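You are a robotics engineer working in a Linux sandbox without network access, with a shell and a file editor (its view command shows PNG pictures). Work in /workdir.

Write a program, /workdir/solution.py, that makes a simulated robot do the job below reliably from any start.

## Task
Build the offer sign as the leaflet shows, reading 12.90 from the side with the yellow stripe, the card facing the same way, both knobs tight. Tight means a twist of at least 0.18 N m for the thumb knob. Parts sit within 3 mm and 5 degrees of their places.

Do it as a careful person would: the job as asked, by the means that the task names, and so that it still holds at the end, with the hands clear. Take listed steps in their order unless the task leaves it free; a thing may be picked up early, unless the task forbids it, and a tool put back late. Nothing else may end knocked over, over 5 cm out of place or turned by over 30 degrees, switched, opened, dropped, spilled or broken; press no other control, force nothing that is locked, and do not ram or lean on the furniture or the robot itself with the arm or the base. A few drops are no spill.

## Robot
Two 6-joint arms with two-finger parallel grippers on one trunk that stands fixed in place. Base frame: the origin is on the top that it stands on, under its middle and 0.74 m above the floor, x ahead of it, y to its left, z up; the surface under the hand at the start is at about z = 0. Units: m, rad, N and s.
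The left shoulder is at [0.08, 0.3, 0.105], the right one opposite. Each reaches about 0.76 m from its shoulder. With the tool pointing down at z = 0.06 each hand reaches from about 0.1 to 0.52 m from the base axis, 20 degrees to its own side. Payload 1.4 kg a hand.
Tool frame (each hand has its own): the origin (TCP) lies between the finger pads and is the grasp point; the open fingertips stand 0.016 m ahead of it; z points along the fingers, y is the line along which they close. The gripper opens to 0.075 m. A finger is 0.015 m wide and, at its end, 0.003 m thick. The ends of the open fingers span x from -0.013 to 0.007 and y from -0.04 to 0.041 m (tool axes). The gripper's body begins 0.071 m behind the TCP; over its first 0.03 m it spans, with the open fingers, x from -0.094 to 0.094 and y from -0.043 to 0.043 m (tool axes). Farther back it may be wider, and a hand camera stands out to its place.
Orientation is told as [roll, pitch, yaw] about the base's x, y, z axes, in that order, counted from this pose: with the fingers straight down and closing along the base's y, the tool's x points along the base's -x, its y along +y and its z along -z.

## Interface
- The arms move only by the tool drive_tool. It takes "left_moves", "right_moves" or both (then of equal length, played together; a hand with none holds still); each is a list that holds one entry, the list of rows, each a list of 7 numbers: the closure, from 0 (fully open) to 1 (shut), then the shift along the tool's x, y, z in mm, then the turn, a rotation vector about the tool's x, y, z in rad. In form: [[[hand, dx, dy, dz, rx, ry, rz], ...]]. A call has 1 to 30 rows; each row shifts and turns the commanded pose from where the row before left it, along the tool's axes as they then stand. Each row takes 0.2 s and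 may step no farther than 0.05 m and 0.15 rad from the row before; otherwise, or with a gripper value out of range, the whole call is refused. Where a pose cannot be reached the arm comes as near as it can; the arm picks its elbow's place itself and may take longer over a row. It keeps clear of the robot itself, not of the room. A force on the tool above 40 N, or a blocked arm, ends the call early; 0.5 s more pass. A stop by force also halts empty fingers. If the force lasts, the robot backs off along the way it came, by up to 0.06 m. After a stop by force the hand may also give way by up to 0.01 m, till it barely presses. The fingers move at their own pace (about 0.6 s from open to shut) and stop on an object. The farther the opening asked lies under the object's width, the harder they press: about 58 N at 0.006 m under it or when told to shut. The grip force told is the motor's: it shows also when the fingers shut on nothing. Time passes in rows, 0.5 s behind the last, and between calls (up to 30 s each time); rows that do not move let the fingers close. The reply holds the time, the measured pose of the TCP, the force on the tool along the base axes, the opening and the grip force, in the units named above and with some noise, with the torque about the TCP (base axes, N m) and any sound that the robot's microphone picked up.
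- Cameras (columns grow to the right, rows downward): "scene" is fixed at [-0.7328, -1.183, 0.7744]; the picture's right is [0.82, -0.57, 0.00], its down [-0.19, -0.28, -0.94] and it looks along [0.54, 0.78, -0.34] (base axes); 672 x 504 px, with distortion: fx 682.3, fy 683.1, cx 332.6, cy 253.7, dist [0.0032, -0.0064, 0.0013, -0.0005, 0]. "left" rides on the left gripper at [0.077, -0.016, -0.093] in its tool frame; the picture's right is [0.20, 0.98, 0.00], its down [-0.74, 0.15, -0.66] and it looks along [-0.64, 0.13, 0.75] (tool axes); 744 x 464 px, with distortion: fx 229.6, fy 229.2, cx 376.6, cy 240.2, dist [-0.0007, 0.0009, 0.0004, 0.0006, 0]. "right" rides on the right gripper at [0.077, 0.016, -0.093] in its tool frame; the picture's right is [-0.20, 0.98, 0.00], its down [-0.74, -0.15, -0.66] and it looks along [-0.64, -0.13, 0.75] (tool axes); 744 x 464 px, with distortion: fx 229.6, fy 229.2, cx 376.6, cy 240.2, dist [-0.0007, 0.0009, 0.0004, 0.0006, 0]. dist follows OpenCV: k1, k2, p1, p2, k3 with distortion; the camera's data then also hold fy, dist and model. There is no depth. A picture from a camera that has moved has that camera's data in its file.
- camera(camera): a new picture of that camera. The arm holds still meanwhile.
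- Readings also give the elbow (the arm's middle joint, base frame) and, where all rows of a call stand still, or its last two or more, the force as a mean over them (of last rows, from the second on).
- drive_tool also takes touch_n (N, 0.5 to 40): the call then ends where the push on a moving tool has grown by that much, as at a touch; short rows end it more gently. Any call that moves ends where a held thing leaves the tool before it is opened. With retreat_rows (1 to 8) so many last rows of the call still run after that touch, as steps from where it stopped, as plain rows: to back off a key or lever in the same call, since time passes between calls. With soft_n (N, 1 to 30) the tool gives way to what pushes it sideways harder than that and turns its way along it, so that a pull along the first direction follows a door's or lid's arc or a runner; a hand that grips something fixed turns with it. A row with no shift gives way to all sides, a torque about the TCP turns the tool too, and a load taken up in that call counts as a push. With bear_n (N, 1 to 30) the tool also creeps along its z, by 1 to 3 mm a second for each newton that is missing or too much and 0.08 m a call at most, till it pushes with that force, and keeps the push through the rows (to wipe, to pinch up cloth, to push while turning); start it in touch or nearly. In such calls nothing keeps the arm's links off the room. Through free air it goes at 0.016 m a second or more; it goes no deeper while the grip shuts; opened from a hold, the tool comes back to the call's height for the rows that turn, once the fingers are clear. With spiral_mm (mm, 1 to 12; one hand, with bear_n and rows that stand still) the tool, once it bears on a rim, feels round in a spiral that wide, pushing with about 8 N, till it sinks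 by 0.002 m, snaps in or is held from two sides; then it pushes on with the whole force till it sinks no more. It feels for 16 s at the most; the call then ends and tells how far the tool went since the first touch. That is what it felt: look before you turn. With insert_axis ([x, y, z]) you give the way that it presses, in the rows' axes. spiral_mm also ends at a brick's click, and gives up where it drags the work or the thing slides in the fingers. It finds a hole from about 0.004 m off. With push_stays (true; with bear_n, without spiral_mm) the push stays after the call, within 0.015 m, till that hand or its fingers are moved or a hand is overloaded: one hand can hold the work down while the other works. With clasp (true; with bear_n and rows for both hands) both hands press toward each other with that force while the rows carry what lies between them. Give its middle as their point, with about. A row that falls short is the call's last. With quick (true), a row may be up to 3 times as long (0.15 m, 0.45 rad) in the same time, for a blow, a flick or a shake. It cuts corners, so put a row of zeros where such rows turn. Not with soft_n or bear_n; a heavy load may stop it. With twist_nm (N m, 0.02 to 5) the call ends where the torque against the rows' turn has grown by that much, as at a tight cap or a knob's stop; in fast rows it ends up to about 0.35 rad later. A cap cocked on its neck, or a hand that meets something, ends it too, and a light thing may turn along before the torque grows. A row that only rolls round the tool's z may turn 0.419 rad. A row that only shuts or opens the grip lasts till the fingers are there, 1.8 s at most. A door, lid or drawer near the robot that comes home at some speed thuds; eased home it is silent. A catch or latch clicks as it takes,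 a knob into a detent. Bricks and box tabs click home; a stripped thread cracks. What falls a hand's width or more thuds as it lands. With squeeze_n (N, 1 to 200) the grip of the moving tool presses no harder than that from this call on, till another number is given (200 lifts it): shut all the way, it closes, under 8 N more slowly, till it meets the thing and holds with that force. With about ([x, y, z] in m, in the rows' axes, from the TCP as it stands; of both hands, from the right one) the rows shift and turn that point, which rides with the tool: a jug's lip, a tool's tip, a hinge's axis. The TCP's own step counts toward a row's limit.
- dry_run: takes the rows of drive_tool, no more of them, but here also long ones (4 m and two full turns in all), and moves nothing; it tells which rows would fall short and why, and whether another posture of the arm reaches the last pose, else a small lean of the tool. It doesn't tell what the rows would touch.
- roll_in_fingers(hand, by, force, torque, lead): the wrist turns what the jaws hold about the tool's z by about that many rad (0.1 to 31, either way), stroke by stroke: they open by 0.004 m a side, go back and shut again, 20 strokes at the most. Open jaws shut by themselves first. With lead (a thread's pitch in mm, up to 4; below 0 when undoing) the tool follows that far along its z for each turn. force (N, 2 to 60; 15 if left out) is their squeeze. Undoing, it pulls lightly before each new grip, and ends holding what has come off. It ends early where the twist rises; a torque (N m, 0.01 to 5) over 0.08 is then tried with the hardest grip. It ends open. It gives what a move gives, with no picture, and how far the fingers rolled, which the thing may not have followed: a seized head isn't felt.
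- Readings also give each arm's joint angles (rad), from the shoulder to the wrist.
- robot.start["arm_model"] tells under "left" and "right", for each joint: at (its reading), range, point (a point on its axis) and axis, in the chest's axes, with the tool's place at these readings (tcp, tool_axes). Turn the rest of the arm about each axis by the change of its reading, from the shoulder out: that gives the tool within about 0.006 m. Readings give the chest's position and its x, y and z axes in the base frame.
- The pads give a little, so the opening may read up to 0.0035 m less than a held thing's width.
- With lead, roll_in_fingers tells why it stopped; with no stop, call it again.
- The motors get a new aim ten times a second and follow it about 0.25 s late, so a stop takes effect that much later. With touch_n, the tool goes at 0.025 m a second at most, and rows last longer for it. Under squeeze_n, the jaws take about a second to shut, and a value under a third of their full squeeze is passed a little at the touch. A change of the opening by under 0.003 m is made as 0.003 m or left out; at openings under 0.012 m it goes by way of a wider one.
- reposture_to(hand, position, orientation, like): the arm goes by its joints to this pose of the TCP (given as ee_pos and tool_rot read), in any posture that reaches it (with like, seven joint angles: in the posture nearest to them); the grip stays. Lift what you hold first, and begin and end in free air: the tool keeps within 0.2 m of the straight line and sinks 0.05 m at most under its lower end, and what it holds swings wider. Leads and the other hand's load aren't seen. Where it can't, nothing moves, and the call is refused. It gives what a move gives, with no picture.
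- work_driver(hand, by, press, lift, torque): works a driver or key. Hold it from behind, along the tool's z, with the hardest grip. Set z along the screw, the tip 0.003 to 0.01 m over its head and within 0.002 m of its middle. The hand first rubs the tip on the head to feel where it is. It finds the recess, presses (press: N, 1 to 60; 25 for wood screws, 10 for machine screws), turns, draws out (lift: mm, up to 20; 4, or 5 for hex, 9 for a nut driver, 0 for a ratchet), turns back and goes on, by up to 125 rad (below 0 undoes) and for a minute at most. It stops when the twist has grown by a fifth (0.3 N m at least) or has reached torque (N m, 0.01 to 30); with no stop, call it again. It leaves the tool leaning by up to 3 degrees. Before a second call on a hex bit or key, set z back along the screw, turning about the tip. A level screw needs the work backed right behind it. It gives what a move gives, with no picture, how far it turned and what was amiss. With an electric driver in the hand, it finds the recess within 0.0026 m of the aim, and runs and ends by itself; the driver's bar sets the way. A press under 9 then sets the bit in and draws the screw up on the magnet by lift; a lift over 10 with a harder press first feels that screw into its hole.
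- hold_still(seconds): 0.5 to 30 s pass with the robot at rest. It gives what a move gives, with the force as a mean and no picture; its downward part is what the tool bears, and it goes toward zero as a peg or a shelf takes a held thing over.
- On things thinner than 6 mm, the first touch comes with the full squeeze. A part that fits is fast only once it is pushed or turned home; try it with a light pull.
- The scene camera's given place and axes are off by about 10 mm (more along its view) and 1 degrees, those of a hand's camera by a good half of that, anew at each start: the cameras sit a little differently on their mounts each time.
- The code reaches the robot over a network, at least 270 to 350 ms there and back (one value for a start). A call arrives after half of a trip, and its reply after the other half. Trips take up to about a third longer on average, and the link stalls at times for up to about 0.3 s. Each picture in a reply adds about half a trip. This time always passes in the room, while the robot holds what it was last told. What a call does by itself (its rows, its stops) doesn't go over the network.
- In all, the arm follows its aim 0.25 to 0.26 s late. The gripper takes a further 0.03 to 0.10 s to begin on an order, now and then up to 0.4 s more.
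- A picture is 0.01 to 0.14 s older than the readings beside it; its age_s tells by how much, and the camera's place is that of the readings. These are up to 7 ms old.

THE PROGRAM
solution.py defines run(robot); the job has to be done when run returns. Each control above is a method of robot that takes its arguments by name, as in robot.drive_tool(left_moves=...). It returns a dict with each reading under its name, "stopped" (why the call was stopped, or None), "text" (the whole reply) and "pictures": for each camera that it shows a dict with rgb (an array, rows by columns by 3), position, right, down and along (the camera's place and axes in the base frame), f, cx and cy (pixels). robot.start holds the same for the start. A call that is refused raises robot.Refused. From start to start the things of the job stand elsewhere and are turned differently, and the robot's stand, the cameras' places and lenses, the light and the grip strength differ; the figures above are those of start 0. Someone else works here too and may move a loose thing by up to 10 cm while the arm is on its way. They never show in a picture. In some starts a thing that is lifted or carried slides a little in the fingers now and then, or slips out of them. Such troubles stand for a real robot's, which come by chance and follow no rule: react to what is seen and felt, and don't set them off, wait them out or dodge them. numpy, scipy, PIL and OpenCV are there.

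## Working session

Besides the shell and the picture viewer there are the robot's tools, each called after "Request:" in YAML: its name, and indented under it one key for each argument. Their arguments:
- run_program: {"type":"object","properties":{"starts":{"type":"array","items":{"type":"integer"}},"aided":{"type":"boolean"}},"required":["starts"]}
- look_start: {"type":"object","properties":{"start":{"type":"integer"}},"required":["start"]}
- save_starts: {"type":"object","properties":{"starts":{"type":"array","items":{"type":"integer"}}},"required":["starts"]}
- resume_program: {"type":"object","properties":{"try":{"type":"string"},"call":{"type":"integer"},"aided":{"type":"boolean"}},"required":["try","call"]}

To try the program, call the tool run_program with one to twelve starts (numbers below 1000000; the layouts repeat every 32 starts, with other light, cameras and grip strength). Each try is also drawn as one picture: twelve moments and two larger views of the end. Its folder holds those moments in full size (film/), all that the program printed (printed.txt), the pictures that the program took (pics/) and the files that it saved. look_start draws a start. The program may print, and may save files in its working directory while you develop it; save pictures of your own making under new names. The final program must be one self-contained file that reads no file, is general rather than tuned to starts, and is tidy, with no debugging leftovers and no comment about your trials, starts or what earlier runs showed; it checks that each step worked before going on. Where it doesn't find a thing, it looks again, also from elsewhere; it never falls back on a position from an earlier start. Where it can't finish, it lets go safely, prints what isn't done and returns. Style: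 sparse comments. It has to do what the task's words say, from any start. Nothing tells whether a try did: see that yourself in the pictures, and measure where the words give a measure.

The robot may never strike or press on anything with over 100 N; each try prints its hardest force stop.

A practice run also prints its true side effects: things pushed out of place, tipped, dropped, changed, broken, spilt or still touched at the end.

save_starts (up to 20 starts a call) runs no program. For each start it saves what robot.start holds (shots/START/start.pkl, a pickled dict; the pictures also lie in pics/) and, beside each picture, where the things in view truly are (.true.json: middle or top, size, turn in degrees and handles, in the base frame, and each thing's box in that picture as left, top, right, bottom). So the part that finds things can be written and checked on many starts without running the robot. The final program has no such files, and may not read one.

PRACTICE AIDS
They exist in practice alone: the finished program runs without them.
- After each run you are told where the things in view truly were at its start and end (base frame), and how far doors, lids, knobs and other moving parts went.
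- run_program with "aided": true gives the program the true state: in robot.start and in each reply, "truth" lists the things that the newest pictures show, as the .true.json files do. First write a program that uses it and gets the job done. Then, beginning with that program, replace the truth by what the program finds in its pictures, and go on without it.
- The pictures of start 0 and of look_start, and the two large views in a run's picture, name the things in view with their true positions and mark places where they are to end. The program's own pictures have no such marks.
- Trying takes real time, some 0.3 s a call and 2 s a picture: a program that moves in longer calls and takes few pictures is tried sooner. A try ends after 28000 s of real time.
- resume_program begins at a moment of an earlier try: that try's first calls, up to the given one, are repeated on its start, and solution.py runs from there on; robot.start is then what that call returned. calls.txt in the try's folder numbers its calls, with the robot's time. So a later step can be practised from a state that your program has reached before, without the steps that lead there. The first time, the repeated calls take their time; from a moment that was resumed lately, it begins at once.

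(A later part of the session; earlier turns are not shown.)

```bash
cd /workdir; cat tools/fingerfit.py; cat solution.py | tail -60; cat shots/0/pics/000_scene.true.json | head -120
```

```text
import sys;sys.path.insert(0,'tools')
from fit0 import *
from mont import mont
F0=dict(xf=.007,t0=.0025,z0=.015,t1=.007,z1=-.013,t2=.0245,z2=-.052,t3=.0245,za=-.062,zb=-.0705,q0x=-.0035,q0z=.0145,q1x=-.05,q1z=-.045,zr=-.0705,xr=-.0655,ya=.0245,yb=.0245,zp=-.064,xp=.007,yp=-.032,za2=-.062)
def edges(f,gap,s):
    f=type('F',(),f);E=[];g=gap/2
    def add(a,b,out,k,move=1): 
        m=lambda p:[p[0],s*k*(p[1]+g*move),p[2]]
        E.append(np.r_[m(a),m(b),out[0],s*k*out[1],out[2]])
    for k in(-1,1):
        P=[(f.xf,f.t0,f.z0),(f.xf,f.t1,f.z1),(f.xf,f.t2,f.z2),(f.xf,f.t3,f.za if k<0 else f.zb)]
        for a,b in zip(P,P[1:]): add(a,b,(0,1,0),k)
        if k>0 or gap>.05: add((f.q0x,0,f.q0z),(f.q1x,0,f.q1z),(0,-1,0),k)
        elif gap<.025: add((f.xf,0,.014),(f.xf,0,-.05),(0,-1,0),k)
        if k>0: add((f.xf,0,.0158),(f.q0x,0,f.q0z),(0,-1,0),k)
    if gap>.05:
        add((f.xf,f.ya,f.za),(-.03,f.ya,f.za2),(0,1,0),-1)
        add((f.xf,f.yb,f.zb),(-.025,f.yb,f.zb),(0,1,0),1)
        add((f.xp,-.025,f.zp),(f.xp,-.018,f.zp),(0,0,1),1)
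        add((0,f.yp,f.zp),(-.022,f.yp,f.zp),(0,-1,0),1)
        add((f.xr,-.03,f.zr),(f.xr,.005,f.zr),(0,0,1),1,0)
    return np.array(E)
def samp(E,Tc):
    M=inv(Tc);ln=np.linalg.norm(pix(apply(M,E[:,:3]))-pix(apply(M,E[:,3:6])),axis=1);cnt=np.maximum((ln/3).astype(int),3)
    ei=np.repeat(np.arange(len(E)),cnt);t=.08+.84*(np.arange(len(ei))-np.repeat(np.cumsum(cnt)-cnt,cnt)+.5)/cnt[ei]
    W=E[ei,:3]+(E[ei,3:6]-E[ei,:3])*t[:,None];u=pix(apply(M,W));tg=unit(pix(apply(M,W+1e-3*(E[ei,3:6]-E[ei,:3])))-u);n=np.c_[-tg[:,1],tg[:,0]]
    n*=np.sign((n*(pix(apply(M,W+1e-3*E[ei,6:9]))-u)).sum(1))[:,None]
    return ei,t,W,u,n
def smatch(gray,u,n,r):
    s=np.arange(-r-1,r+1.01,.5);m=(u[:,None]+n[:,None]*s[None,:,None]).astype(np.float32)
    p=cv2.remap(gray,m[...,0],m[...,1],cv2.INTER_LINEAR,borderMode=cv2.BORDER_REPLICATE);g=p[:,4:]-p[:,:-4];s=s[2:-2]
    k=(g*(p[:,:-4]<90)).argmax(1).clip(1,len(s)-2);i=np.arange(len(k));a,b,c=g[i,k-1],g[i,k],g[i,k+1]
    return s[k]+np.clip(.25*(a-c)/np.minimum(a-2*b+c,-1e-6),-.5,.5),np.clip((b-10)/30,0,1)
pics=[]
for s in range(32):
    st=pickle.load(open(f'shots/{s}/start.pkl','rb'))
    for h in SIDE: pics.append((h,[(st['pictures'][h]['rgb'],.0749)]))
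L=pickle.load(open('runs/005_start1/log.pkl','rb'));ims=[r['pictures'][a]['rgb'] for k,a,r in L if k=='cam']
pics.append(('left',[(ims[i],g) for i,g in enumerate((.0749,.056,.0381,.0189))]*4))
Tc=[]
for h,l in pics:
    gray=cv2.GaussianBlur(np.minimum(l[0][0].mean(2),110).astype(np.float32),(0,0),1.5);T0=frame(CAMP[h],CAMR[h]);ei,t,W,u,n=samp(edges(F0,.0749,SIDE[h]),T0)
    v=np.arange(-.012,.0121,.0015);d=np.array(list(itertools.product(v,v,v)));U=pix((W[None,::2]-d[:,None]-T0[:3,3])@T0[:3,:3])
    f=lambda U:gray[U[...,1].round().astype(int).clip(0,463),U[...,0].round().astype(int).clip(0,743)]
    Tc.append(shifted(T0,d[(f(U+2.5*n[::2])-f(U-2.5*n[::2])).mean(1).argmax()]))
F=dict(F0);keys=list(F)
for r in(8,6,5,4,3,3,2,2,2):
    H=np.diag([1/(.0002 if k in('xf','z0') else .003)**2 for k in keys])*10;g=H@np.array([F0[k]-F[k] for k in keys]);back=[];Q=[]
    for (h,l),T in zip(pics,Tc):
        pr=np.diag(1/np.array([.003]*3+[.007]*3)**2)*.5;Hc=pr.copy();gc=pr@between(T,frame(CAMP[h],CAMR[h]));B=0
        for rgb,gap in l:
            E=edges(F,gap,SIDE[h]);ei,t,W,u,n=samp(E,T);d,w0=smatch(rgb.mean(2).astype(np.float32),u,n,r);w=w0/(1+(d/(.3*r))**2)**2
            a=jac(T,W,n);Jc=-np.c_[a,np.cross(W-T[:3,3],a)]
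            J=np.array([(((lambda dE:dE[:,:3]*(1-t[:,None])+dE[:,3:6]*t[:,None])((edges({**F,k:F[k]+1e-4},gap,SIDE[h])-E)[ei]/1e-4))*a).sum(1) for k in keys]).T
            Hc+=Jc.T@(Jc*w[:,None]);gc+=Jc.T@(w*d);B=B+Jc.T@(J*w[:,None]);H+=J.T@(J*w[:,None]);g+=J.T@(w*d)
        Q.append(np.median(abs(d[w0>.3])))
        Hi=np.linalg.inv(Hc);H-=B.T@Hi@B;g-=B.T@Hi@gc;back.append((Hi,B,gc))
    x=np.linalg.solve(H,g)
    for k,v in zip(keys,x): F[k]+=v
    Tc=[nudged(T,Hi@(gc-B@x)) for T,(Hi,B,gc) in zip(Tc,back)]
print({k:round(float(v)*1000,2) for k,v in F.items()});print(np.round(Q,2))
for h in SIDE:
    Dd=np.array([between(frame(CAMP[h],CAMR[h]),T) for (h2,l),T in zip(pics,Tc) if h2==h])*1000;print(h,Dd.mean(0).round(1),Dd.std(0).round(1),Dd[1].round(1))
out=[]
for i,j in((64,0),(64,3),(3,0),(20,0)):
    h,l=pics[i];ei,t,W,u,n=samp(edges(F,l[j][1],SIDE[h]),Tc[i]);d,w=smatch(l[j][0].mean(2).astype(np.float32),u,n,2)
    out.append(draw(l[j][0],np.c_[np.zeros((len(u),6)),u],d,w)[360:,320:1240])
mont(out,'view/a.png',2,.8)
    return Y[:,:2]/Y[:,2:]*229.5+[376.6,240.2],Y[:,2]
HAND=np.array([[0,0.04,0.016],[0,-0.04,0.016],[0,0,0.016],[0.09,0,-0.09]]+[[x,y,z] for x in(-0.09,-0.04,0.0) for y in(-0.09,0,0.09) for z in(-0.07,-0.12)]+[[-0.044,0,-0.17],[-0.044,0,-0.24]])
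def clear(h,q,obst,zmin):
    p,R=fk(h,q);P=p+HAND@R.T
    if P[:,2].min()<zmin: return False
    for x,y,r,z in obst+[(0,0,0.12,2),(0.06,0.3,0.09,0.2),(0.06,-0.3,0.09,0.2)]:
        if ((np.hypot(P[:,0]-x,P[:,1]-y)<r)&(P[:,2]<z)).any(): return False
    return True
def views(b,h,X,n,obst,dist,rng,zmin=0.06,span=0.0):
    done=0
    for it in range(40000):
        R=rpy(0,0,0);az=np.arctan2(X[1]-0.3*SIDE[h],X[0]-0.06)
        R=Rz(az)@Ry(-rng.uniform(-0.2,0.9))@Rx(rng.uniform(-0.6,0.6))@Rz(rng.uniform(-1.9,1.9))@R0
        u,v=rng.uniform(200,550),rng.uniform(60,170);d=np.array([(u-376.6)/229.5,(v-240)/229.5,1]);d/=np.linalg.norm(d)
        p=np.array(X)-R@CAMR[h]@d*rng.uniform(*dist)-R@CAMP[h]
        q=ik(h,p,R)
        if not ok(q,0.08): continue
        q0=ik(h,*b.cmd[h])
        if not all(clear(h,q0+(q-q0)*t,obst,zmin) for t in np.linspace(0.05,1,20)): continue
        b.movej(h,q);b.cam(h);done+=1
        if done==n: return
    print('views short',X,done)
def run(robot):
    b=Bot(robot);rng=np.random.default_rng(0)
    b.zero('left',[0.36,0.3,0.2],rpy(0,-0.4,0))
    b.zero('right',[0.36,-0.3,0.2],rpy(0,-0.4,0))
    q=ik('left',*b.cmd['left'])
    for amp,n in ((0.004,22),(-0.004,26),(0.002,30)):
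        for k in range(n):
            q=q+amp*np.array([0.5,1,1,1.3,1.3,1.5]);b.path('left',[fk('left',q)],0)
            if k%8==7: b.last=robot.hold_still(seconds=2);LOG.append(('move',('left',*b.cmd['left'],0,'hold'),b.last))
    LOG.append(('mark',None,{}))
    b.go('right',[0.3,-0.1,0.25],rpy(0,-0.6,0.7))
    X=np.array([0.27,-0.13,0.33])
    for k in range(8):
        q=ik('right',[0.3,-0.1,0.25],rpy(0,-0.6,0.7));q[5]=[-1.9,-1.2,-0.4,0.4,1.2,1.9,1.57,0][k]
        if k>5: q[3]-=0.7
        b.movej('right',q,0 if k%2==0 else 0.7)
        p,R=b.cmd['right'];X=p+R@[-0.02,0,-0.08]
        best=None
        for it in range(3000):
            Rl=Rz(-0.8)@Ry(-rng.uniform(0,1.5))@Rx(rng.uniform(-0.9,0.9))@Rz(rng.uniform(-1.9,1.9))@R0
            d=np.array([(rng.choice([160,600])-376.6)/229.5,(130-240)/229.5,1]);d/=np.linalg.norm(d)
            pl=X-Rl@CAMR['left']@d*0.28-Rl@CAMP['left'];ql=ik('left',pl,Rl)
            if ok(ql,0.08) and pl[2]>0.24 and pl[1]>0.07 and (pl+HAND@Rl.T)[:,1].min()>0.06 and pl[0]>0.22 and clear('left',ql,[],0.2):
                c=np.abs(ql-ik('left',*b.cmd['left'])).sum()
                if best is None or c<best[0]: best=(c,ql)
        if best: b.movej('left',best[1]);b.cam('left')
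    b.go('left',[0.36,0.3,0.25],rpy(0,-0.5,0))
    b.go('right',[0.25,-0.2,0.2],rpy(0,-0.4,0.5),1)
    b.go('right',[0.17,-0.14,0.1],rpy(0,0,0.5),1)
    b.line('right',[0.17,-0.14,0.0],touch_n=5);print(b.last['text'])
    b.line('right',b.cmd['right'][0]+[0,0,0.012])
    b.cam('right')
    for k in range(14):
        r=b.line('right',b.cmd['right'][0]+[0.004,0,0]);print(r['right_ee_pos'],r['right_force'])
    r=b.cam('right')
    b.line('right',b.cmd['right'][0]+[-0.03,0,0.05])
    r=b.cam('scene');print([t for t in r['truth'] if 'base' in t['name']])
    save()
{"time_s": 0.0, "things": [{"name": "tile rail", "centre": [0.095, 0.544, 0.007], "size": [0.236, 0.024, 0.014], "yaw": 16.0, "tilt": 0, "foot_top_z": [0.0, 0.014], "box": [200, 269, 254, 296]}, {"name": "card rail", "centre": [0.18, 0.656, 0.01], "size": [0.236, 0.024, 0.02], "yaw": -18.0, "tilt": 0, "foot_top_z": [0.0, 0.02], "box": [203, 258, 261, 272]}, {"name": "top rail", "centre": [0.5, 0.671, 0.006], "size": [0.236, 0.024, 0.012], "yaw": 72.0, "tilt": 0, "foot_top_z": [0.0, 0.012], "box": [311, 233, 329, 258]}, {"name": "sign post", "centre": [0.352, 0.439, 0.091], "size": [0.02, 0.02, 0.17], "yaw": -97.0, "tilt": 0, "foot_top_z": [0.006, 0.176], "box": [321, 222, 329, 271]}, {"name": "sign post", "centre": [0.345, 0.38, 0.091], "size": [0.02, 0.02, 0.17], "yaw": -97.0, "tilt": 0, "foot_top_z": [0.006, 0.176], "box": [330, 227, 338, 277]}, {"name": "offer card", "centre": [0.392, 0.404, 0.043], "size": [0.17, 0.004, 0.062], "yaw": -97.0, "tilt": 0, "foot_top_z": [0.012, 0.074], "box": [329, 246, 357, 280]}, {"name": "figure one tile", "centre": [0.356, 0.094, 0.025], "size": [0.031, 0.014, 0.05], "yaw": -168.0, "tilt": 0, "foot_top_z": [0.0, 0.05], "box": [393, 296, 405, 318]}, {"name": "figure two tile",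 "centre": [0.43, -0.028, 0.025], "size": [0.035, 0.014, 0.05], "yaw": 53.0, "tilt": 0, "foot_top_z": [0.0, 0.05]}, {"name": "decimal point tile", "centre": [0.352, 0.26, 0.025], "size": [0.017, 0.014, 0.05], "yaw": 64.0, "tilt": 0, "foot_top_z": [0.0, 0.05], "box": [357, 278, 364, 297]}, {"name": "figure nine tile", "centre": [0.163, 0.193, 0.025], "size": [0.036, 0.014, 0.05], "yaw": 140.0, "tilt": 0, "foot_top_z": [0.0, 0.05], "box": [311, 301, 324, 322]}, {"name": "figure zero tile", "centre": [0.3, 0.112, 0.025], "size": [0.037, 0.014, 0.05], "yaw": -31.0, "tilt": 0, "foot_top_z": [0.0, 0.05], "box": [370, 300, 385, 320]}, {"name": "thumb knob", "centre": [0.46, 0.388, 0.01], "size": [0.028, 0.028, 0.02], "yaw": 172.0, "tilt": 0, "foot_top_z": [0.0, 0.02], "box": [359, 267, 369, 276]}, {"name": "violet price fence", "centre": [0.38, -0.315, 0.026], "size": [0.072, 0.004, 0.04], "yaw": -90.0, "tilt": 0, "foot_top_z": [0.006, 0.046], "box": [512, 354, 539, 380]}, {"name": "aloe price fence", "centre": [0.42, -0.315, 0.026], "size": [0.072, 0.004, 0.04], "yaw": -90.0, "tilt": 0, "foot_top_z": [0.006, 0.046], "box": [524, 349, 552, 374]}, {"name": "peach price fence", "centre": [0.46, -0.315, 0.026], "size": [0.072, 0.004, 0.04], "yaw": -90.0, "tilt": 0, "foot_top_z": [0.006, 0.046], "box": [536, 344, 564, 368]}, {"name": "slotted plate holder", "centre": [0.42, -0.36, 0.008], "size": [0.189, 0.112, 0.016], "yaw": -90.0, "tilt": 0, "foot_top_z": [0.0, 0.016], "box": [504, 352, 606, 409]}]}
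```

View /workdir/start0/pics/000_scene.png

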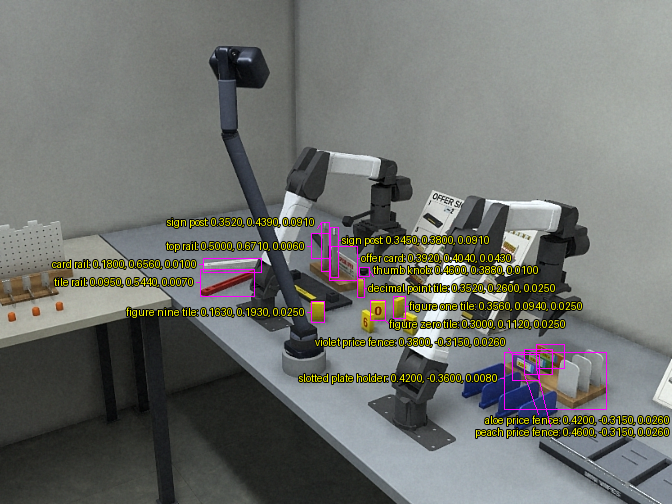

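```bash
cd /workdir; cat tools/plan_view.py; python -c "
import sys;sys.path.insert(0,'tools')
from truth import things
import collections
for s in range(32):
    T=things(s); c=collections.Counter(t['name'] for t in T)
    need=['sign base','tile rail','card rail','top rail','post holder','offer card','figure one tile','figure two tile','decimal point tile','figure nine tile','figure zero tile']
    print(s,[n for n in need if n not in c],c['sign post'],c['thumb knob'],[n for n in c if n not in need and 'post' not in n and 'knob' not in n][:4])
"; python - <<'E'
import pickle,numpy as np,cv2,sys
sys.path.insert(0,'/workdir/tools')
from mont import mont
L=pickle.load(open('/workdir/runs/005_start1/log.pkl','rb'))
ims=[r['pictures'][a]['rgb'][::-1,::-1,::-1].copy() for k,a,r in L if k=='cam']
print(len(ims))
mont([ims[i] for i in (6,14,22,50,60,70)],'/workdir/view/a.png',2,1.0)
E
```

```text
import sys;sys.path.insert(0,'/workdir/tools')
from truth import *
from mont import mont
import cv2
col={'tile rail':(0,0,220),'card rail':(255,255,255),'top rail':(40,40,40),'sign post':(200,200,0),'offer card':(0,200,0),'thumb knob':(0,0,0),'sign base':(60,60,60),'post holder':(40,110,170),'offer sign leaflet':(200,200,200)}
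def draw(th,S=330):
    im=np.full((int(0.95*S),int(1.8*S),3),140,np.uint8)
    P=lambda x,y:(int((1.0-y)*S),int((0.82-x)*S))
    for y in (0.3,-0.3):
        cv2.circle(im,P(0.06,y),int(0.04*S),(255,0,0),2)
        for r in (0.3,0.5): cv2.circle(im,P(0.06,y),int(r*S),(200,130,130),1)
    cv2.circle(im,P(0,0),int(0.045*S),(255,0,0),2)
    for t in sorted(th,key=lambda t:-t['size'][0]*t['size'][1]):
        a=np.radians(t['yaw']);u=np.array([np.cos(a),np.sin(a)]);v=np.array([-u[1],u[0]]);c=np.array(t['centre'][:2]);sx,sy=t['size'][:2]
        pts=np.array([P(*(c+i*u*sx/2+j*v*sy/2)) for i,j in((1,1),(1,-1),(-1,-1),(-1,1))])
        cc=col.get(t['name'],(0,230,255) if 'tile' in t['name'] else (255,0,255))
        cv2.fillPoly(im,[pts],cc)
        if t['name'].endswith('tile'):
            cv2.putText(im,{'one':'1','two':'2','nine':'9','zero':'0','three':'3','six':'6','point':'.'}[t['name'].split()[1]],(P(*c)[0]+5,P(*c)[1]),0,0.4,(0,0,160),1)
    return im
if __name__=='__main__':
    a,b=int(sys.argv[1]),int(sys.argv[2])
    mont([draw(things(s)) for s in range(a,b)],sys.argv[3],3,1.0,[str(s) for s in range(a,b)])
0 ['sign base', 'post holder'] 2 1 ['violet price fence', 'aloe price fence', 'peach price fence', 'slotted plate holder']
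1 ['sign base', 'post holder'] 2 2 ['figure three tile', 'figure six tile', 'offer sign leaflet']
2 ['sign base', 'post holder'] 2 2 ['violet price fence', 'aloe price fence', 'peach price fence']
3 ['sign base'] 1 2 ['figure three tile', 'figure six tile', 'offer sign leaflet']
4 ['sign base', 'post holder', 'decimal point tile'] 2 2 ['back stop', 'slotted plate holder']
5 ['sign base'] 2 2 ['figure three tile', 'figure six tile']
6 [] 2 2 ['offer sign leaflet']
7 ['sign base', 'post holder'] 2 2 ['back stop']
8 ['sign base', 'post holder'] 2 2 ['offer sign leaflet', 'figure three tile', 'figure six tile']
9 ['sign base', 'figure nine tile'] 2 2 ['figure three tile', 'figure six tile', 'offer sign leaflet']
10 [] 2 2 ['figure six tile']
11 ['sign base', 'post holder'] 2 2 ['violet price fence', 'aloe price fence', 'peach price fence']
12 ['sign base'] 2 1 ['figure three tile', 'figure six tile', 'offer sign leaflet']
13 ['sign base', 'figure nine tile'] 2 2 ['figure three tile', 'figure six tile', 'offer sign leaflet']
14 ['sign base', 'post holder'] 2 2 ['figure three tile', 'figure six tile', 'offer sign leaflet']
15 [] 2 2 ['figure three tile']
16 ['post holder'] 2 2 ['offer sign leaflet', 'figure six tile']
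17 ['sign base'] 2 2 ['offer sign leaflet', 'figure six tile']
18 ['post holder'] 2 2 ['figure three tile', 'violet price fence']
19 ['sign base'] 2 2 ['figure three tile', 'figure six tile']
20 ['sign base', 'post holder'] 2 2 ['figure three tile', 'figure six tile', 'offer sign leaflet']
21 [] 2 2 ['figure three tile']
22 ['post holder'] 2 1 ['figure three tile', 'offer sign leaflet', 'violet price fence']
23 ['sign base'] 2 1 ['figure three tile', 'figure six tile', 'peach price fence']
24 [] 2 2 ['figure three tile']
25 ['sign base'] 2 2 ['figure three tile', 'offer sign leaflet']
26 ['sign base'] 2 2 ['offer sign leaflet', 'figure six tile']
27 [] 2 2 ['offer sign leaflet']
28 ['sign base', 'figure two tile'] 2 2 ['figure three tile', 'figure six tile', 'offer sign leaflet']
29 ['sign base', 'post holder'] 2 2 ['figure three tile', 'offer sign leaflet', 'figure six tile']
30 [] 2 2 ['figure six tile']
31 ['sign base'] 1 2 ['figure three tile', 'figure six tile', 'offer sign leaflet']
85
```

View /workdir/view/a.png

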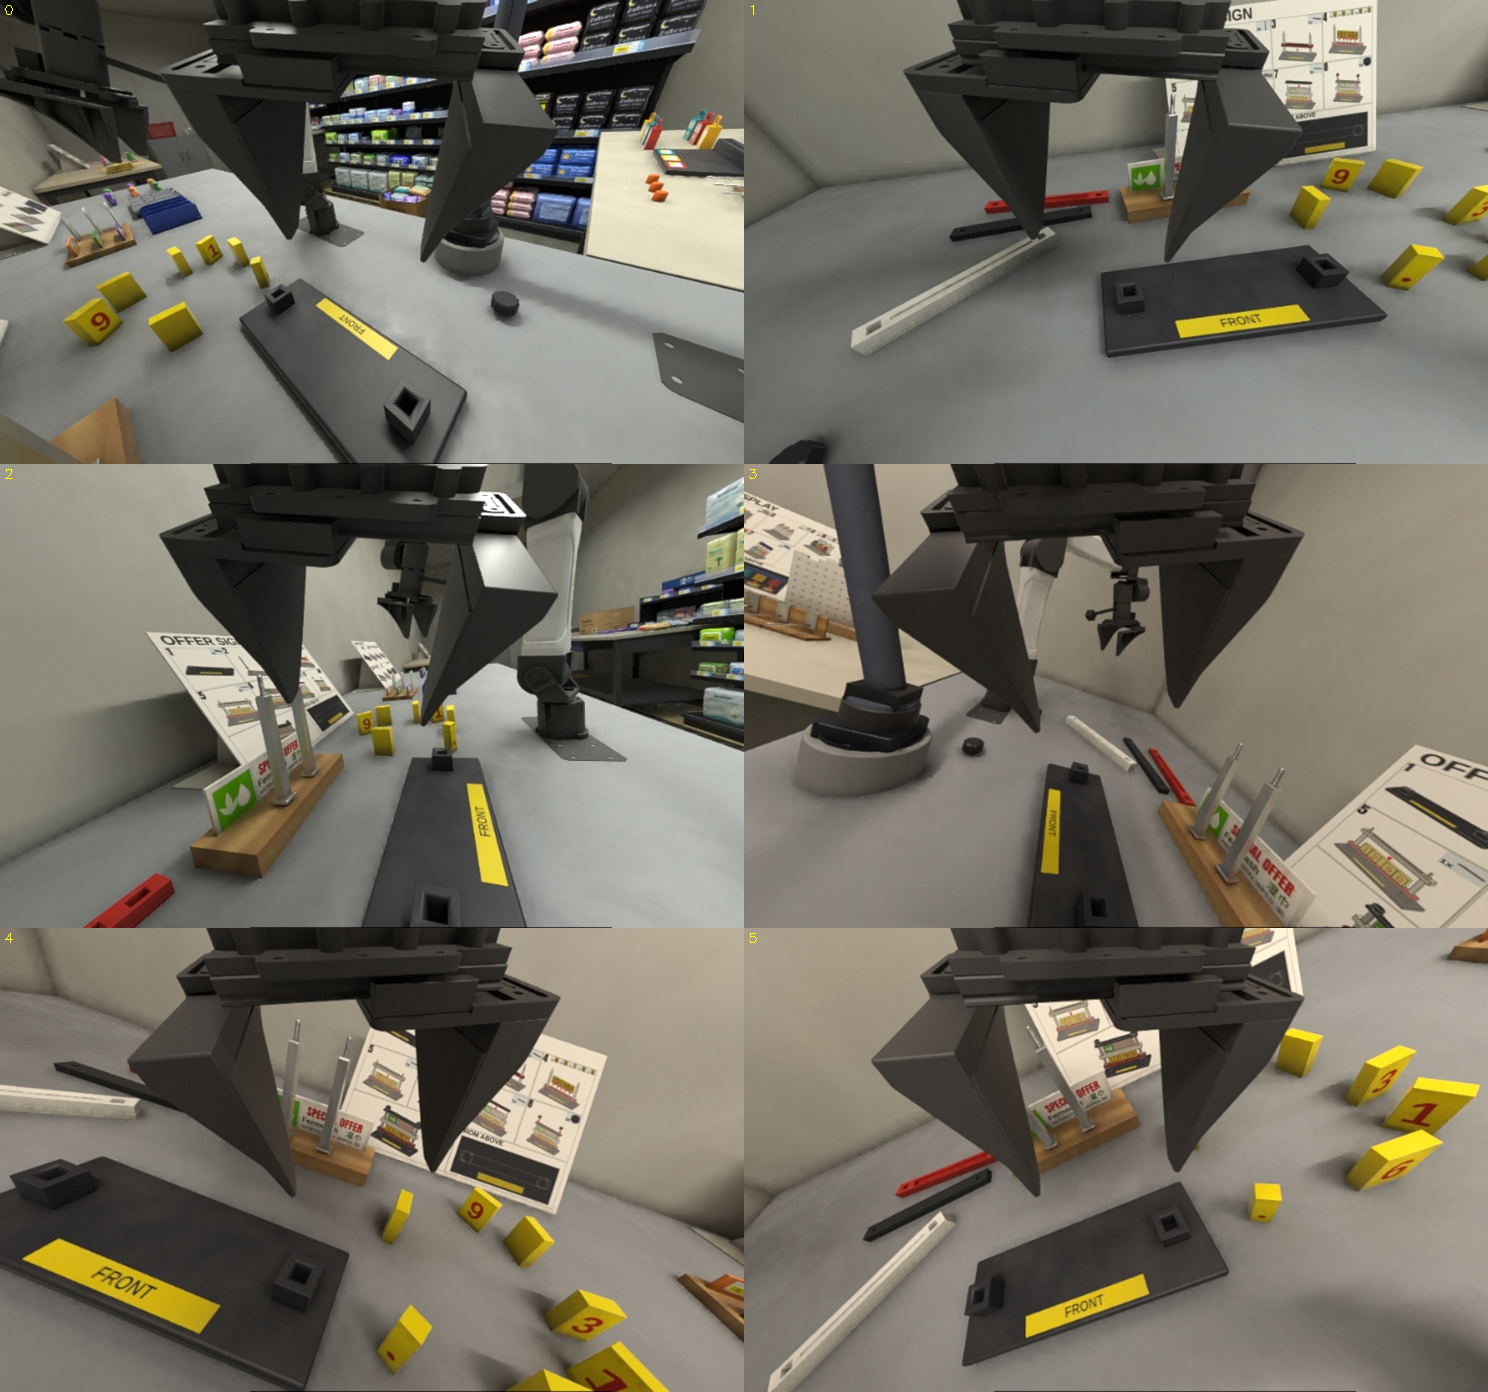

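```bash
cd /workdir; cp src/a_geom.py tools/a_geom.py; sed -i "s#;sys.path.insert(0,'/workdir/src')##" tools/fit0.py
cat > src/a_geom.py <<'E'
"""Build the offer sign: posts, tile rail, 12.90, card rail, card, top rail and two knobs."""
import heapq
import itertools
from functools import cached_property

import cv2
import numpy as np
from scipy.optimize import linear_sum_assignment
from scipy.spatial.transform import Rotation

EX, EY, EZ = np.eye(3)
MM = 0.001
RNG = np.random.default_rng(0)


class Trouble(Exception):
    """A step did not work out; the job looks again and tries anew."""


# ---------------------------------------------------------------- geometry

def rot(axis, angle):
    c, s = np.cos(angle), np.sin(angle)
    i, j = (axis + 1) % 3, (axis + 2) % 3
    R = np.zeros(np.shape(angle) + (3, 3))
    R[..., axis, axis] = 1
    R[..., i, i] = R[..., j, j] = c
    R[..., j, i], R[..., i, j] = s, -s
    return R


def exp_rot(v):
    v = np.array(v, float)
    return Rotation.from_rotvec(v.reshape(-1, 3)).as_matrix().reshape(v.shape + (3,))


def log_rot(R):
    return Rotation.from_matrix(R.reshape(-1, 3, 3).copy()).as_rotvec().reshape(R.shape[:-1])


def frame(p=(0, 0, 0), R=np.eye(3)):
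    T = np.zeros(np.broadcast_shapes(np.shape(p)[:-1], R.shape[:-2]) + (4, 4))
    T[..., :3, :3], T[..., :3, 3], T[..., 3, 3] = R, p, 1
    return T


def pos(T):
    return T[..., :3, 3]


def axes(T):
    return T[..., :3, :3]


def turned(R, v):
    return (R @ np.asarray(v, float)[..., None])[..., 0]


def inv(T):
    back = axes(T).swapaxes(-1, -2)
    return frame(-turned(back, pos(T)), back)


def apply(T, points):
    points = np.asarray(points, float)
    if points.ndim == 1:
        return turned(axes(T), points) + pos(T)
    return points @ axes(T).swapaxes(-1, -2) + pos(T)[..., None, :]


def shifted(T, d):
    return frame(pos(T) + d, axes(T))


def nudged(T, d):
    """T shifted by d[:3] and turned about its own origin by d[3:], both in the outer axes."""
    return frame(pos(T) + d[..., :3], exp_rot(d[..., 3:]) @ axes(T))


def between(A, B):
    return np.concatenate([pos(B) - pos(A), log_rot(axes(B) @ axes(A).swapaxes(-1, -2))], -1)


def twists(R, centre):
    """Columns: how a shift along, and a turn about, the axes R at centre move the origin."""
    return np.block([[R, np.cross(centre, R.T).T], [np.zeros((3, 3)), R]])


def yaw_of(T):
    return np.arctan2(T[..., 1, 0], T[..., 0, 0])


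def wrap(a, period=2 * np.pi):
    return (a + period / 2) % period - period / 2


def norm(v):
    return np.sqrt(np.einsum("...i,...i", v, v))


def unit(v):
    return v / np.maximum(norm(v), 1e-12)[..., None]


def grid(*values):
    return np.array(list(itertools.product(*values)), float)


def ramp(x, zero, one):
    return np.clip((x - zero) / (one - zero), 0, 1)
E
cat > src/b_arm.py <<'E'
# ---------------------------------------------------------------- the arms

DOWN = np.diag([-1.0, 1.0, -1.0])
LOW = np.array([-2.58, -1.535, 0.035, -1.535, -1.535, -2.059])
HIGH = np.array([2.58, 2.059, 3.054, 1.535, 1.535, 2.059])
UPPER_ARM, FOREARM, WRIST_DROP = 0.264, np.array([0.245, 0, 0.06]), 0.074
ELBOW_BEND = np.arctan2(FOREARM[2], FOREARM[0])
WRIST_TO_TCP = np.array([0.044, 0, 0.1663])
STIFFNESS = np.array([80.0, 80, 80, 10, 10, 10])
FRICTION_LAG = np.array([7, 14, 19, 19, 15, 17]) * 1e-3
FULL_GAP = 0.075

# Rows of an arm's calibration: per joint an offset, a drift, sag under weight, play against the
# travel, play under weight and a gain; then the mount's and the camera's six small errors.
OFFSET, DRIFT, SAG, PLAY, SLACK, GAIN, MOUNT, LENS = range(8)
CAL_MEAN, CAL_SPREAD = np.zeros((2, 8, 6))
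CAL_MEAN[SAG] = np.array([0, 0.8, 2, 4, 1, 0]) * 1e-3
CAL_MEAN[PLAY] = np.array([-3, -1.2, -0.5, -1, -2, -2.5]) * 1e-3
CAL_SPREAD[:] = np.array([[25, 25, 25, 25, 25, 25], [1, 1, 1.2, 2, 2, 2], [0, 1, 1.5, 3, 3, 3],
                          [2, 1.2, 1, 1.5, 2, 2], [0, 0.5, 0.5, 3, 2, 3], [3, 3, 3, 3, 3, 3],
                          [8, 8, 8, 22, 22, 22], [5, 5, 5, 7, 7, 7]]) * 1e-3


def chain(q):
    """Joint points, joint axes and the tool's frame, counted from the shoulder."""
    q = np.moveaxis(q, -1, 0)
    swing = rot(2, q[0])
    wrist = swing @ rot(1, q[1] + q[2] + q[3] - np.pi)
    hand = wrist @ rot(0, q[4])
    R = hand @ rot(2, q[5]) @ DOWN
    shoulder = 0.02 * swing[..., 0]
    elbow = shoulder + UPPER_ARM * (swing @ rot(1, q[1]))[..., 2]
    knuckle = elbow + swing @ rot(1, q[1] + q[2] - np.pi / 2) @ FOREARM
    centre = knuckle - WRIST_DROP * wrist[..., 2]
    points = np.stack([0 * shoulder, shoulder, elbow, knuckle, centre, centre], -2)
    pitch = swing[..., 1]
    spindles = np.stack([swing[..., 2], pitch, pitch, pitch, wrist[..., 0], hand[..., 2]], -2)
    return points, spindles, frame(centre + R @ WRIST_TO_TCP, R)


def joint_angles(T):
    """Inverse of chain; NaN where the pose is out of reach."""
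    centre = pos(T) - axes(T) @ WRIST_TO_TCP
    swing = np.arctan2(centre[..., 1], centre[..., 0])
    M = rot(2, -swing) @ axes(T) @ DOWN
    pitch = np.arctan2(M[..., 0, 2], M[..., 2, 2])
    r = norm(centre[..., :2]) - 0.02 + WRIST_DROP * np.sin(pitch)
    z = centre[..., 2] + WRIST_DROP * np.cos(pitch)
    fore = norm(FOREARM)
    c = (r * r + z * z - UPPER_ARM ** 2 - fore ** 2) / (2 * UPPER_ARM * fore)
    bend = np.arccos(np.where((abs(c) < 1) & (norm(centre[..., :2]) > 0.05), c, np.nan))
    lean = np.arctan2(r, z) - np.arctan2(fore * np.sin(bend), UPPER_ARM + fore * np.cos(bend))
    elbow = bend + ELBOW_BEND
    return np.stack([swing, lean, elbow, pitch + np.pi - lean - elbow,
                     -np.arcsin(np.clip(M[..., 1, 2], -1, 1)),
                     np.arctan2(M[..., 1, 0], M[..., 1, 1])], -1)


def within_limits(q, margin=0.05):
    return ((q > LOW + margin) & (q < HIGH - margin)).all(-1) & (q[..., 2] > ELBOW_BEND + 0.2)


def weight_torque(q):
    points, spindles, tool = chain(q)
    centres = np.concatenate([(points[..., 1:5, :] + points[..., 2:, :]) / 2,
                              apply(tool, [[-0.04, 0, -0.095]])], -2)
    weights = -9.81 * np.array([1.47, 0.98, 0.47, 0.35, 0.6])
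    borne = np.triu(np.ones((6, 6)))[:, 1:] * weights
    levers = borne @ centres - borne.sum(1)[:, None] * points
    return (np.cross(levers, EZ) * spindles).sum(-1)


def finger_thickness(z):
    return np.interp(z, [-0.053, -0.012, 0.016], [0.0245, 0.0072, 0.0023])


def finger_back(z):
    return np.interp(z, [-0.065, -0.045, 0.016], [-0.09, -0.05, -0.006])


def finger_balls():
    balls = []
    for z in np.array([14.5, 9, 3, -4, -12, -21, -31, -43, -57]) * MM:
        r = finger_thickness(z) / 2
        back, front = finger_back(z) + r, 0.007 - r
        count = int((front - back) / max(1.8 * r, 0.007)) + 2
        balls += [(x, r, z, r) for x in np.linspace(back, front, count)]
    return np.array(balls)


FINGER = finger_balls()
PALM = np.vstack([grid([-0.078, -0.055, -0.032, -0.009], [-0.028, 0, 0.028], [-0.084], [0.02]),
                  grid([-0.044], [0], [-0.115, -0.14, -0.165, -0.19], [0.036]),
                  [(x, -0.2 * x, -0.114, 0.013) for x in (0.0, 0.02, 0.04, 0.06)],
                  [(0.087, -0.018, -0.104, 0.022)]])


class Arm:
    """An arm's state as read, and its true shape as far as the pictures have told it."""

    def __init__(self, name, index):
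        self.name, self.side = name, 1 if name == "left" else -1
        self.home = np.array([0.06, 0.3 * self.side, 0.105])
        self.cal, self.slots = CAL_MEAN.copy(), index + np.arange(CAL_MEAN.size).reshape(8, 6)
        self.q = self.aim = self.goal = self.seen_at = None
        self.way = np.zeros(6)
        self.lag = {1: FRICTION_LAG.copy(), -1: -FRICTION_LAG}
        self.gap, self.closure, self.held = FULL_GAP, 0.0, None

    def read(self, reply):
        q = np.array(reply[self.name + "_joint angles"])[[0, 1, 3, 4, 5, 6]]
        self.q = (q - [0, 0, 0, 0, np.pi / 2, 0]) * [-self.side, 1, 1, 1, self.side, self.side]
        self.gap = reply[self.name + "_finger_gap"]

    def terms(self, q, way):
        torque, one = weight_torque(q), np.ones_like(q)
        return np.stack([one, one, torque, way * one, np.tanh(torque / 0.03),
                         q - [0, 0.5, 1.3, 1, 0, 0]], -2)

    def error(self, q, way):
        return (self.terms(q, way) * self.cal[:MOUNT]).sum(-2)

    def mount(self):
        return nudged(frame(self.home), self.cal[MOUNT])

    def lens(self):
        s = self.side
        R = np.array([[0.2028 * s, 0.9792, 0], [-0.7388, 0.153 * s, -0.6563],
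                      [-0.6427, 0.1331 * s, 0.7545]]).T
        return nudged(frame([0.0775, -0.0168 * s, -0.0938], exp_rot(log_rot(R))), self.cal[LENS])

    def links(self, q=None, way=0):
        if q is None:
            q, way = self.q, self.way
        points, spindles, tool = chain(q + self.error(q, way))
        mount = self.mount()
        return apply(mount, points), spindles @ axes(mount).T, mount @ tool

    def tool(self, q=None, way=0):
        return self.links(q, way)[2]

    def solve(self, T, way=0):
        """The readings at which the tool truly stands at T."""
        q = joint_angles(inv(self.mount()) @ T)
        return q - self.error(q - self.cal[OFFSET], way)

    def jacobian(self, q, way=0):
        points, spindles, _ = self.links(q, way)
        return np.vstack([np.cross(points, spindles).T, spindles.T])

    def balls(self, q, gap):
        """Centres and radii of balls that fill the arm, the fingers first."""
        points, spindles, tool = self.links(q)
        finger = FINGER + [0, gap / 2, 0, 0]
        hand = np.vstack([finger, finger * [1, -1, 1, 1], PALM * [1, self.side, 1, 1]])
        shoulder, elbow, knuckle, centre = np.moveaxis(points[..., 1:5, :], -2, 0)
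        bow = unit(np.cross(knuckle - elbow, spindles[..., 2, :]))
        motor = spindles[..., 4, :]
        limbs = [(shoulder + t * (elbow - shoulder), 0.048) for t in (0.4, 0.6, 0.8, 1)]
        limbs += [(elbow + t * (knuckle - elbow) + 0.045 * (1 - t) * bow, 0.04)
                  for t in (0.2, 0.36, 0.52, 0.68, 0.84)]
        limbs += [(knuckle, 0.048), (centre + 0.045 * motor, 0.036), (centre + 0.07 * motor, 0.034),
                  ((knuckle + centre) / 2 + 0.04 * motor, 0.036)]
        centres = np.concatenate([apply(tool, hand[:, :3]), np.stack([c for c, _ in limbs], -2)], -2)
        return centres, np.r_[hand[:, 3], [r for _, r in limbs]]
E
cat > tools/build.py <<'E'
import glob,sys,os
def source(extra=()):
    return '\n\n'.join(open(f).read().rstrip('\n')+'\n' for f in sorted(glob.glob('/workdir/src/[a-z]_*.py'))+list(extra))
def load(extra=()):
    """build the library as module 'sol'"""
    os.makedirs('/tmp/b',exist_ok=True);p='/tmp/b/sol%d.py'%os.getpid();open(p,'w').write(source(extra))
    import importlib.util
    sp=importlib.util.spec_from_file_location('sol',p);m=importlib.util.module_from_spec(sp);sys.modules['sol']=m;sp.loader.exec_module(m)
    import numpy as np;np.set_printoptions(precision=4,suppress=True,linewidth=170)
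    return m
if __name__=='__main__':
    open('/workdir/solution.py','w').write(source(sys.argv[1:]))
E
cat > /tmp/t.py <<'E'
import sys;sys.path.insert(0,'/workdir/tools')
import build;build.load()
from sol import *
import fit0,lib0
q=np.array([0.3,0.5,1.3,0.9,0.4,-0.7])
print(weight_torque(q),fit0.torque('left',q))
print(joint_angles(chain(q)[2]),pos(chain(q)[2])+[.06,.3,.105],lib0.fk('left',q)[0])
a=Arm('left',0);a.cal+=RNG.normal(size=(8,6))*CAL_SPREAD
print(a.solve(a.tool(q))-q,len(FINGER),len(PALM),a.balls(np.array([q]*5),0.03)[0].shape)
import pickle
for s in range(32):
    st=pickle.load(open(f'/workdir/shots/{s}/start.pkl','rb'))
    print(s,*[np.round(np.r_[st[h+'_ee_pos'],st[h+'_tool_rot']],2) for h in('left','right')])
E
python /tmp/t.py
```

```text
[ 0.      9.1325  5.24    0.514  -0.1604  0.0128] [ 0.      9.1325  5.24    0.514  -0.1604  0.0128]
[ 0.3  0.5  1.3  0.9  0.4 -0.7] [0.4733 0.523  0.1297] [0.4733 0.523  0.1297]
[ 0. -0. -0.  0. -0.  0.] 36 21 (5, 106, 3)
0 [ 0.4   0.29  0.11 -0.02  0.01  0.01] [ 0.4  -0.29  0.12  0.02  0.02 -0.01]
1 [ 0.4   0.29  0.12 -0.01  0.01  0.  ] [ 0.4  -0.29  0.12  0.02  0.02 -0.  ]
2 [0.19 0.63 0.11 0.01 0.   0.02] [ 0.4  -0.29  0.12  0.01  0.02 -0.01]
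3 [ 0.4   0.29  0.11 -0.01  0.01  0.  ] [ 0.4  -0.29  0.12  0.01  0.02 -0.01]
4 [0.19 0.63 0.11 0.03 0.   0.02] [ 0.4  -0.29  0.12  0.01  0.02 -0.01]
5 [ 0.4   0.29  0.12 -0.02  0.01  0.  ] [ 0.4  -0.29  0.13  0.01  0.03 -0.01]
6 [ 0.4   0.29  0.14 -0.02  0.01  0.  ] [ 0.3  -0.37  0.29 -0.17 -0.47  0.04]
7 [ 0.19  0.63  0.1  -0.01 -0.01  0.02] [ 0.4  -0.29  0.12  0.01  0.03 -0.01]
8 [ 0.4   0.29  0.1  -0.02  0.01  0.01] [ 0.4  -0.29  0.12  0.01  0.02 -0.01]
9 [ 0.39  0.29  0.11 -0.01  0.02  0.01] [ 0.4  -0.29  0.12  0.01  0.02 -0.  ]
10 [ 0.4   0.29  0.11 -0.02  0.01  0.01] [ 0.4  -0.29  0.12  0.01  0.02 -0.  ]
11 [0.19 0.63 0.11 0.03 0.   0.02] [ 0.4  -0.29  0.12  0.01  0.02 -0.01]
12 [ 0.4   0.29  0.11 -0.01  0.01  0.  ] [ 0.4  -0.29  0.12  0.01  0.02 -0.  ]
13 [ 0.4   0.29  0.11 -0.01  0.01  0.  ] [ 0.4  -0.29  0.12  0.02  0.02 -0.  ]
14 [ 0.4   0.29  0.12 -0.02  0.01  0.  ] [ 0.4  -0.29  0.12  0.02  0.02 -0.01]
15 [ 0.4   0.29  0.12 -0.01  0.    0.01] [ 0.4  -0.29  0.12  0.02  0.02  0.02]
16 [ 0.4   0.29  0.11 -0.02  0.01  0.01] [ 0.4  -0.29  0.12  0.01  0.02 -0.01]
17 [ 0.4   0.29  0.11 -0.01  0.01  0.01] [ 0.4  -0.29  0.12  0.01  0.02 -0.01]
18 [ 0.4   0.29  0.11 -0.01  0.01  0.01] [ 0.4  -0.29  0.12  0.01  0.02 -0.01]
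19 [ 0.4   0.29  0.11 -0.01  0.01  0.  ] [ 0.4  -0.29  0.12  0.02  0.02 -0.  ]
20 [ 0.4   0.29  0.11 -0.01  0.01  0.01] [ 0.4  -0.29  0.12  0.01  0.02 -0.  ]
21 [ 0.4   0.29  0.11 -0.01  0.01  0.01] [ 0.4  -0.29  0.12  0.01  0.02 -0.01]
22 [ 0.4   0.29  0.11 -0.02  0.01  0.01] [ 0.4  -0.29  0.12  0.02  0.02 -0.  ]
23 [ 0.4   0.29  0.11 -0.01  0.01  0.  ] [ 0.4  -0.29  0.12  0.01  0.02 -0.01]
24 [ 0.4   0.29  0.11 -0.01  0.01  0.  ] [ 0.4  -0.29  0.12  0.01  0.02 -0.01]
25 [ 0.4   0.29  0.11 -0.02  0.01  0.  ] [ 0.4  -0.29  0.12  0.02  0.02  0.01]
26 [ 0.4   0.29  0.12 -0.02  0.01  0.01] [ 0.4  -0.29  0.12  0.01  0.02 -0.01]
27 [ 0.4   0.29  0.12 -0.01  0.01  0.  ] [ 0.4  -0.29  0.12  0.01  0.02 -0.  ]
28 [ 0.4   0.29  0.11 -0.02  0.01  0.01] [ 0.4  -0.29  0.12  0.02  0.02 -0.  ]
29 [ 0.4   0.29  0.11 -0.01  0.01  0.  ] [ 0.4  -0.29  0.12  0.01  0.02 -0.01]
30 [ 0.39  0.22  0.15 -0.01  0.01 -0.01] [ 0.4  -0.29  0.12  0.01  0.02 -0.  ]
31 [ 0.4   0.29  0.11 -0.01  0.01  0.  ] [ 0.4  -0.29  0.12  0.02  0.02 -0.01]
```

```bash
cd /workdir; cat > src/d_picture.py <<'E'
# ---------------------------------------------------------------- pictures

class Picture:
    """One picture of a hand's camera, with the arm's state when it was taken."""

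    def __init__(self, arm, shot):
        self.arm, self.q, self.way, self.gap = arm, arm.q.copy(), arm.way.copy(), arm.gap
        self.rgb = np.asarray(shot["rgb"], np.float32)
        self.focal = np.array([shot["f"], shot.get("fy", shot["f"])])
        self.centre = np.array([shot["cx"], shot["cy"]])
        self.dist = shot.get("dist", [0] * 5)
        self.last = np.array(self.rgb.shape[1::-1]) - 1

    def tool(self):
        return self.arm.tool(self.q, self.way)

    def pose(self):
        return self.tool() @ self.arm.lens()

    def pixels(self, seen):
        """Where points, given in the camera's axes, show; those behind it fall far outside."""
        ahead = np.maximum(seen[..., 2], 1e-3)
        x, y = np.clip(seen[..., 0] / ahead, -4, 4), np.clip(seen[..., 1] / ahead, -4, 4)
        k1, k2, p1, p2 = self.dist[:4]
        r2 = np.minimum(x * x + y * y, 5)
        swell = 1 + k1 * r2 + k2 * r2 * r2
        u = x * swell + 2 * p1 * x * y + p2 * (r2 + 2 * x * x)
        v = y * swell + 2 * p2 * x * y + p1 * (r2 + 2 * y * y)
        return np.stack([np.where(seen[..., 2] > 0.01, u, 9), v], -1) * self.focal + self.centre

    def lookup(self, image, u):
        whole = np.clip(u + 0.5, 0, self.last).astype(int)
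        return image[whole[..., 1], whole[..., 0]]

    def free_of_hand(self, gap):
        """1 where the camera sees past its own hand, 0 there and along the picture's border."""
        free = np.zeros(self.rgb.shape[:2], np.uint8)
        free[3:-3, 3:-3] = 1
        levels = [0.016, -0.012, -0.045, -0.053, -0.072]
        pieces = [[(x, k * (gap / 2 + t), z) for z in pair for x in (finger_back(z), 0.007)
                   for t in (0, finger_thickness(z))]
                  for pair in zip(levels, levels[1:]) for k in (-1, 1)]
        pieces.append(grid([-0.094, 0.007], [-0.046, 0.046], [-0.063, -0.125]))
        for piece in pieces:
            outline = self.pixels(apply(inv(self.arm.lens()), piece))
            cv2.fillConvexPoly(free, cv2.convexHull(np.round(outline).astype(np.int32)), 0)
        return cv2.erode(free, np.ones((7, 7), np.uint8))

    @cached_property
    def free(self):
        return self.free_of_hand(self.gap)
E
cat > /tmp/t.py <<'E'
import sys;sys.path.insert(0,'/workdir/tools')
import build;build.load()
from sol import *
import pickle
from mont import mont
st=pickle.load(open('/workdir/shots/1/start.pkl','rb'))
print({k:v for k,v in st['pictures']['left'].items() if k!='rgb'})
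a=Arm('left',0);a.read(st);p=Picture(a,st['pictures']['left'])
N=200000
Q=RNG.uniform([-0.9,-0.6,0.5,-0.5,-1.1,-1.9],[1.7,0.9,2.4,1.45,1.1,1.9],(N,6));Q=Q[within_limits(Q,.08)]
T=a.tool(Q);Q=Q[(T[:,2,3]>.3)&(T[:,2,3]<.42)&(T[:,2,2]<-.45)][:9000]
C,r=a.balls(Q,.075);ok=((C[:,:-13,2]-r[:-13]).min(1)>.305)&((norm(C[...,:2])-r).min(1)>.11)&((C[...,1]-r).min(1)>-0.02)&((C[...,0]+r).max(1)<.55)
Q=Q[ok];print(len(Q))
cells=grid(np.arange(.04,.75,.04),np.arange(-.1,.86,.04),[.02]);cells=cells[(norm(cells[:,:2]-[.06,.3])>.07)&(norm(cells[:,:2]-[.06,.3])<.75)]
cam=a.tool(Q)@a.lens();Y=apply(inv(cam),cells);vis=p.lookup(cv2.erode(p.free,np.ones((21,21))),p.pixels(Y))
d=cells-pos(cam)[:,None];sc=vis*np.minimum(1,(.45/norm(Y))**2);az=(np.arctan2(d[...,1],d[...,0])/(np.pi/2)+4.5).astype(int)%4
S=np.stack([sc*(az==k) for k in range(4)],-1).astype(np.float32)
f=lambda A:(np.sqrt(A).sum(-1)*.5+3*(1-np.exp(-A.sum(-1)))).sum(-1)
ch=[]
for k in range(9): ch.append(int(f(S+S[ch].sum(0)).argmax()))
for it in range(2):
  for k in range(9): ch[k]=int(f(S+S[ch[:k]+ch[k+1:]].sum(0)).argmax())
ch.sort(key=lambda i:Q[i,0])
for i in ch: print(np.round(Q[i],2).tolist(),pos(cam[i]),a.tool(Q[i])[:3,2])
cnt=vis[ch].sum(0)
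for x in sorted(set(cells[:,0]))[::-1]:
    print('%.2f'%x,''.join(str(cnt[(cells[:,0]==x)&(cells[:,1]==y)][0]) if ((cells[:,0]==x)&(cells[:,1]==y)).any() else ' ' for y in sorted(set(cells[:,1]))[::-1]))
E
python /tmp/t.py
```

```text
{'position': array([0.3211, 0.2774, 0.2151]), 'right': array([-0.2092,  0.9778, -0.0096]), 'down': array([0.7459, 0.1658, 0.6452]), 'along': array([ 0.6324,  0.1278, -0.764 ]), 'f': 229.6, 'cx': 376.6, 'cy': 240.2, 'fy': 229.2, 'dist': array([-0.0007,  0.0009,  0.0004,  0.0006,  0.    ]), 'model': 'radial', 'age_s': 0.083}
3003
[-0.58, -0.19, 1.19, 1.44, -0.12, 1.57] [0.1907 0.0584 0.4544] [ 0.4535 -0.4484 -0.7702]
[-0.14, -0.18, 1.24, 1.3, -0.1, 1.82] [0.3282 0.1412 0.4685] [ 0.6653 -0.1926 -0.7213]
[0.03, -0.31, 1.57, 1.41, 0.66, -1.88] [0.2561 0.445  0.4441] [ 0.3316  0.6248 -0.7069]
[0.13, -0.15, 1.41, 1.43, -0.72, 1.57] [0.3084 0.1914 0.4588] [ 0.4017 -0.6102 -0.6829]
[0.31, -0.37, 1.4, 1.43, 0.15, -1.8] [0.204  0.4843 0.4337] [ 0.5425  0.3276 -0.7736]
[0.56, 0.18, 1.07, 1.4, -0.64, 1.84] [0.4337 0.3775 0.4591] [ 0.6265 -0.3094 -0.7154]
[1.2, -0.21, 1.3, 1.34, 0.16, -1.52] [0.0177 0.5529 0.4168] [ 0.0799  0.6519 -0.7541]
[1.32, -0.47, 1.63, 1.3, -0.59, 1.58] [0.236  0.4167 0.4512] [ 0.6671  0.3617 -0.6513]
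[1.47, 0.42, 0.85, 1.4, -0.94, 1.85] [0.2262 0.6891 0.4691] [ 0.8294  0.1716 -0.5316]
0.72      55566655555666644  
0.68    777655655555567665533
0.64   6666556455555666665532
0.60 456665556665555666665542
0.56 445665556666555777665533
0.52 444655566678876777655533
0.48 444455666667769977655433
0.44 444345566666446655554433
0.40 444333556554556644544433
0.36 344333344545557533544433
0.32 344332334445544444444443
0.28 343333432334455544444433
0.24 344443433334556545444332
0.20 344444333344456555443321
0.16 233333344433556764333221
0.12 2233333344435 6764434322
0.08 223333233433   644443221
0.04 223333222223   433322211
```

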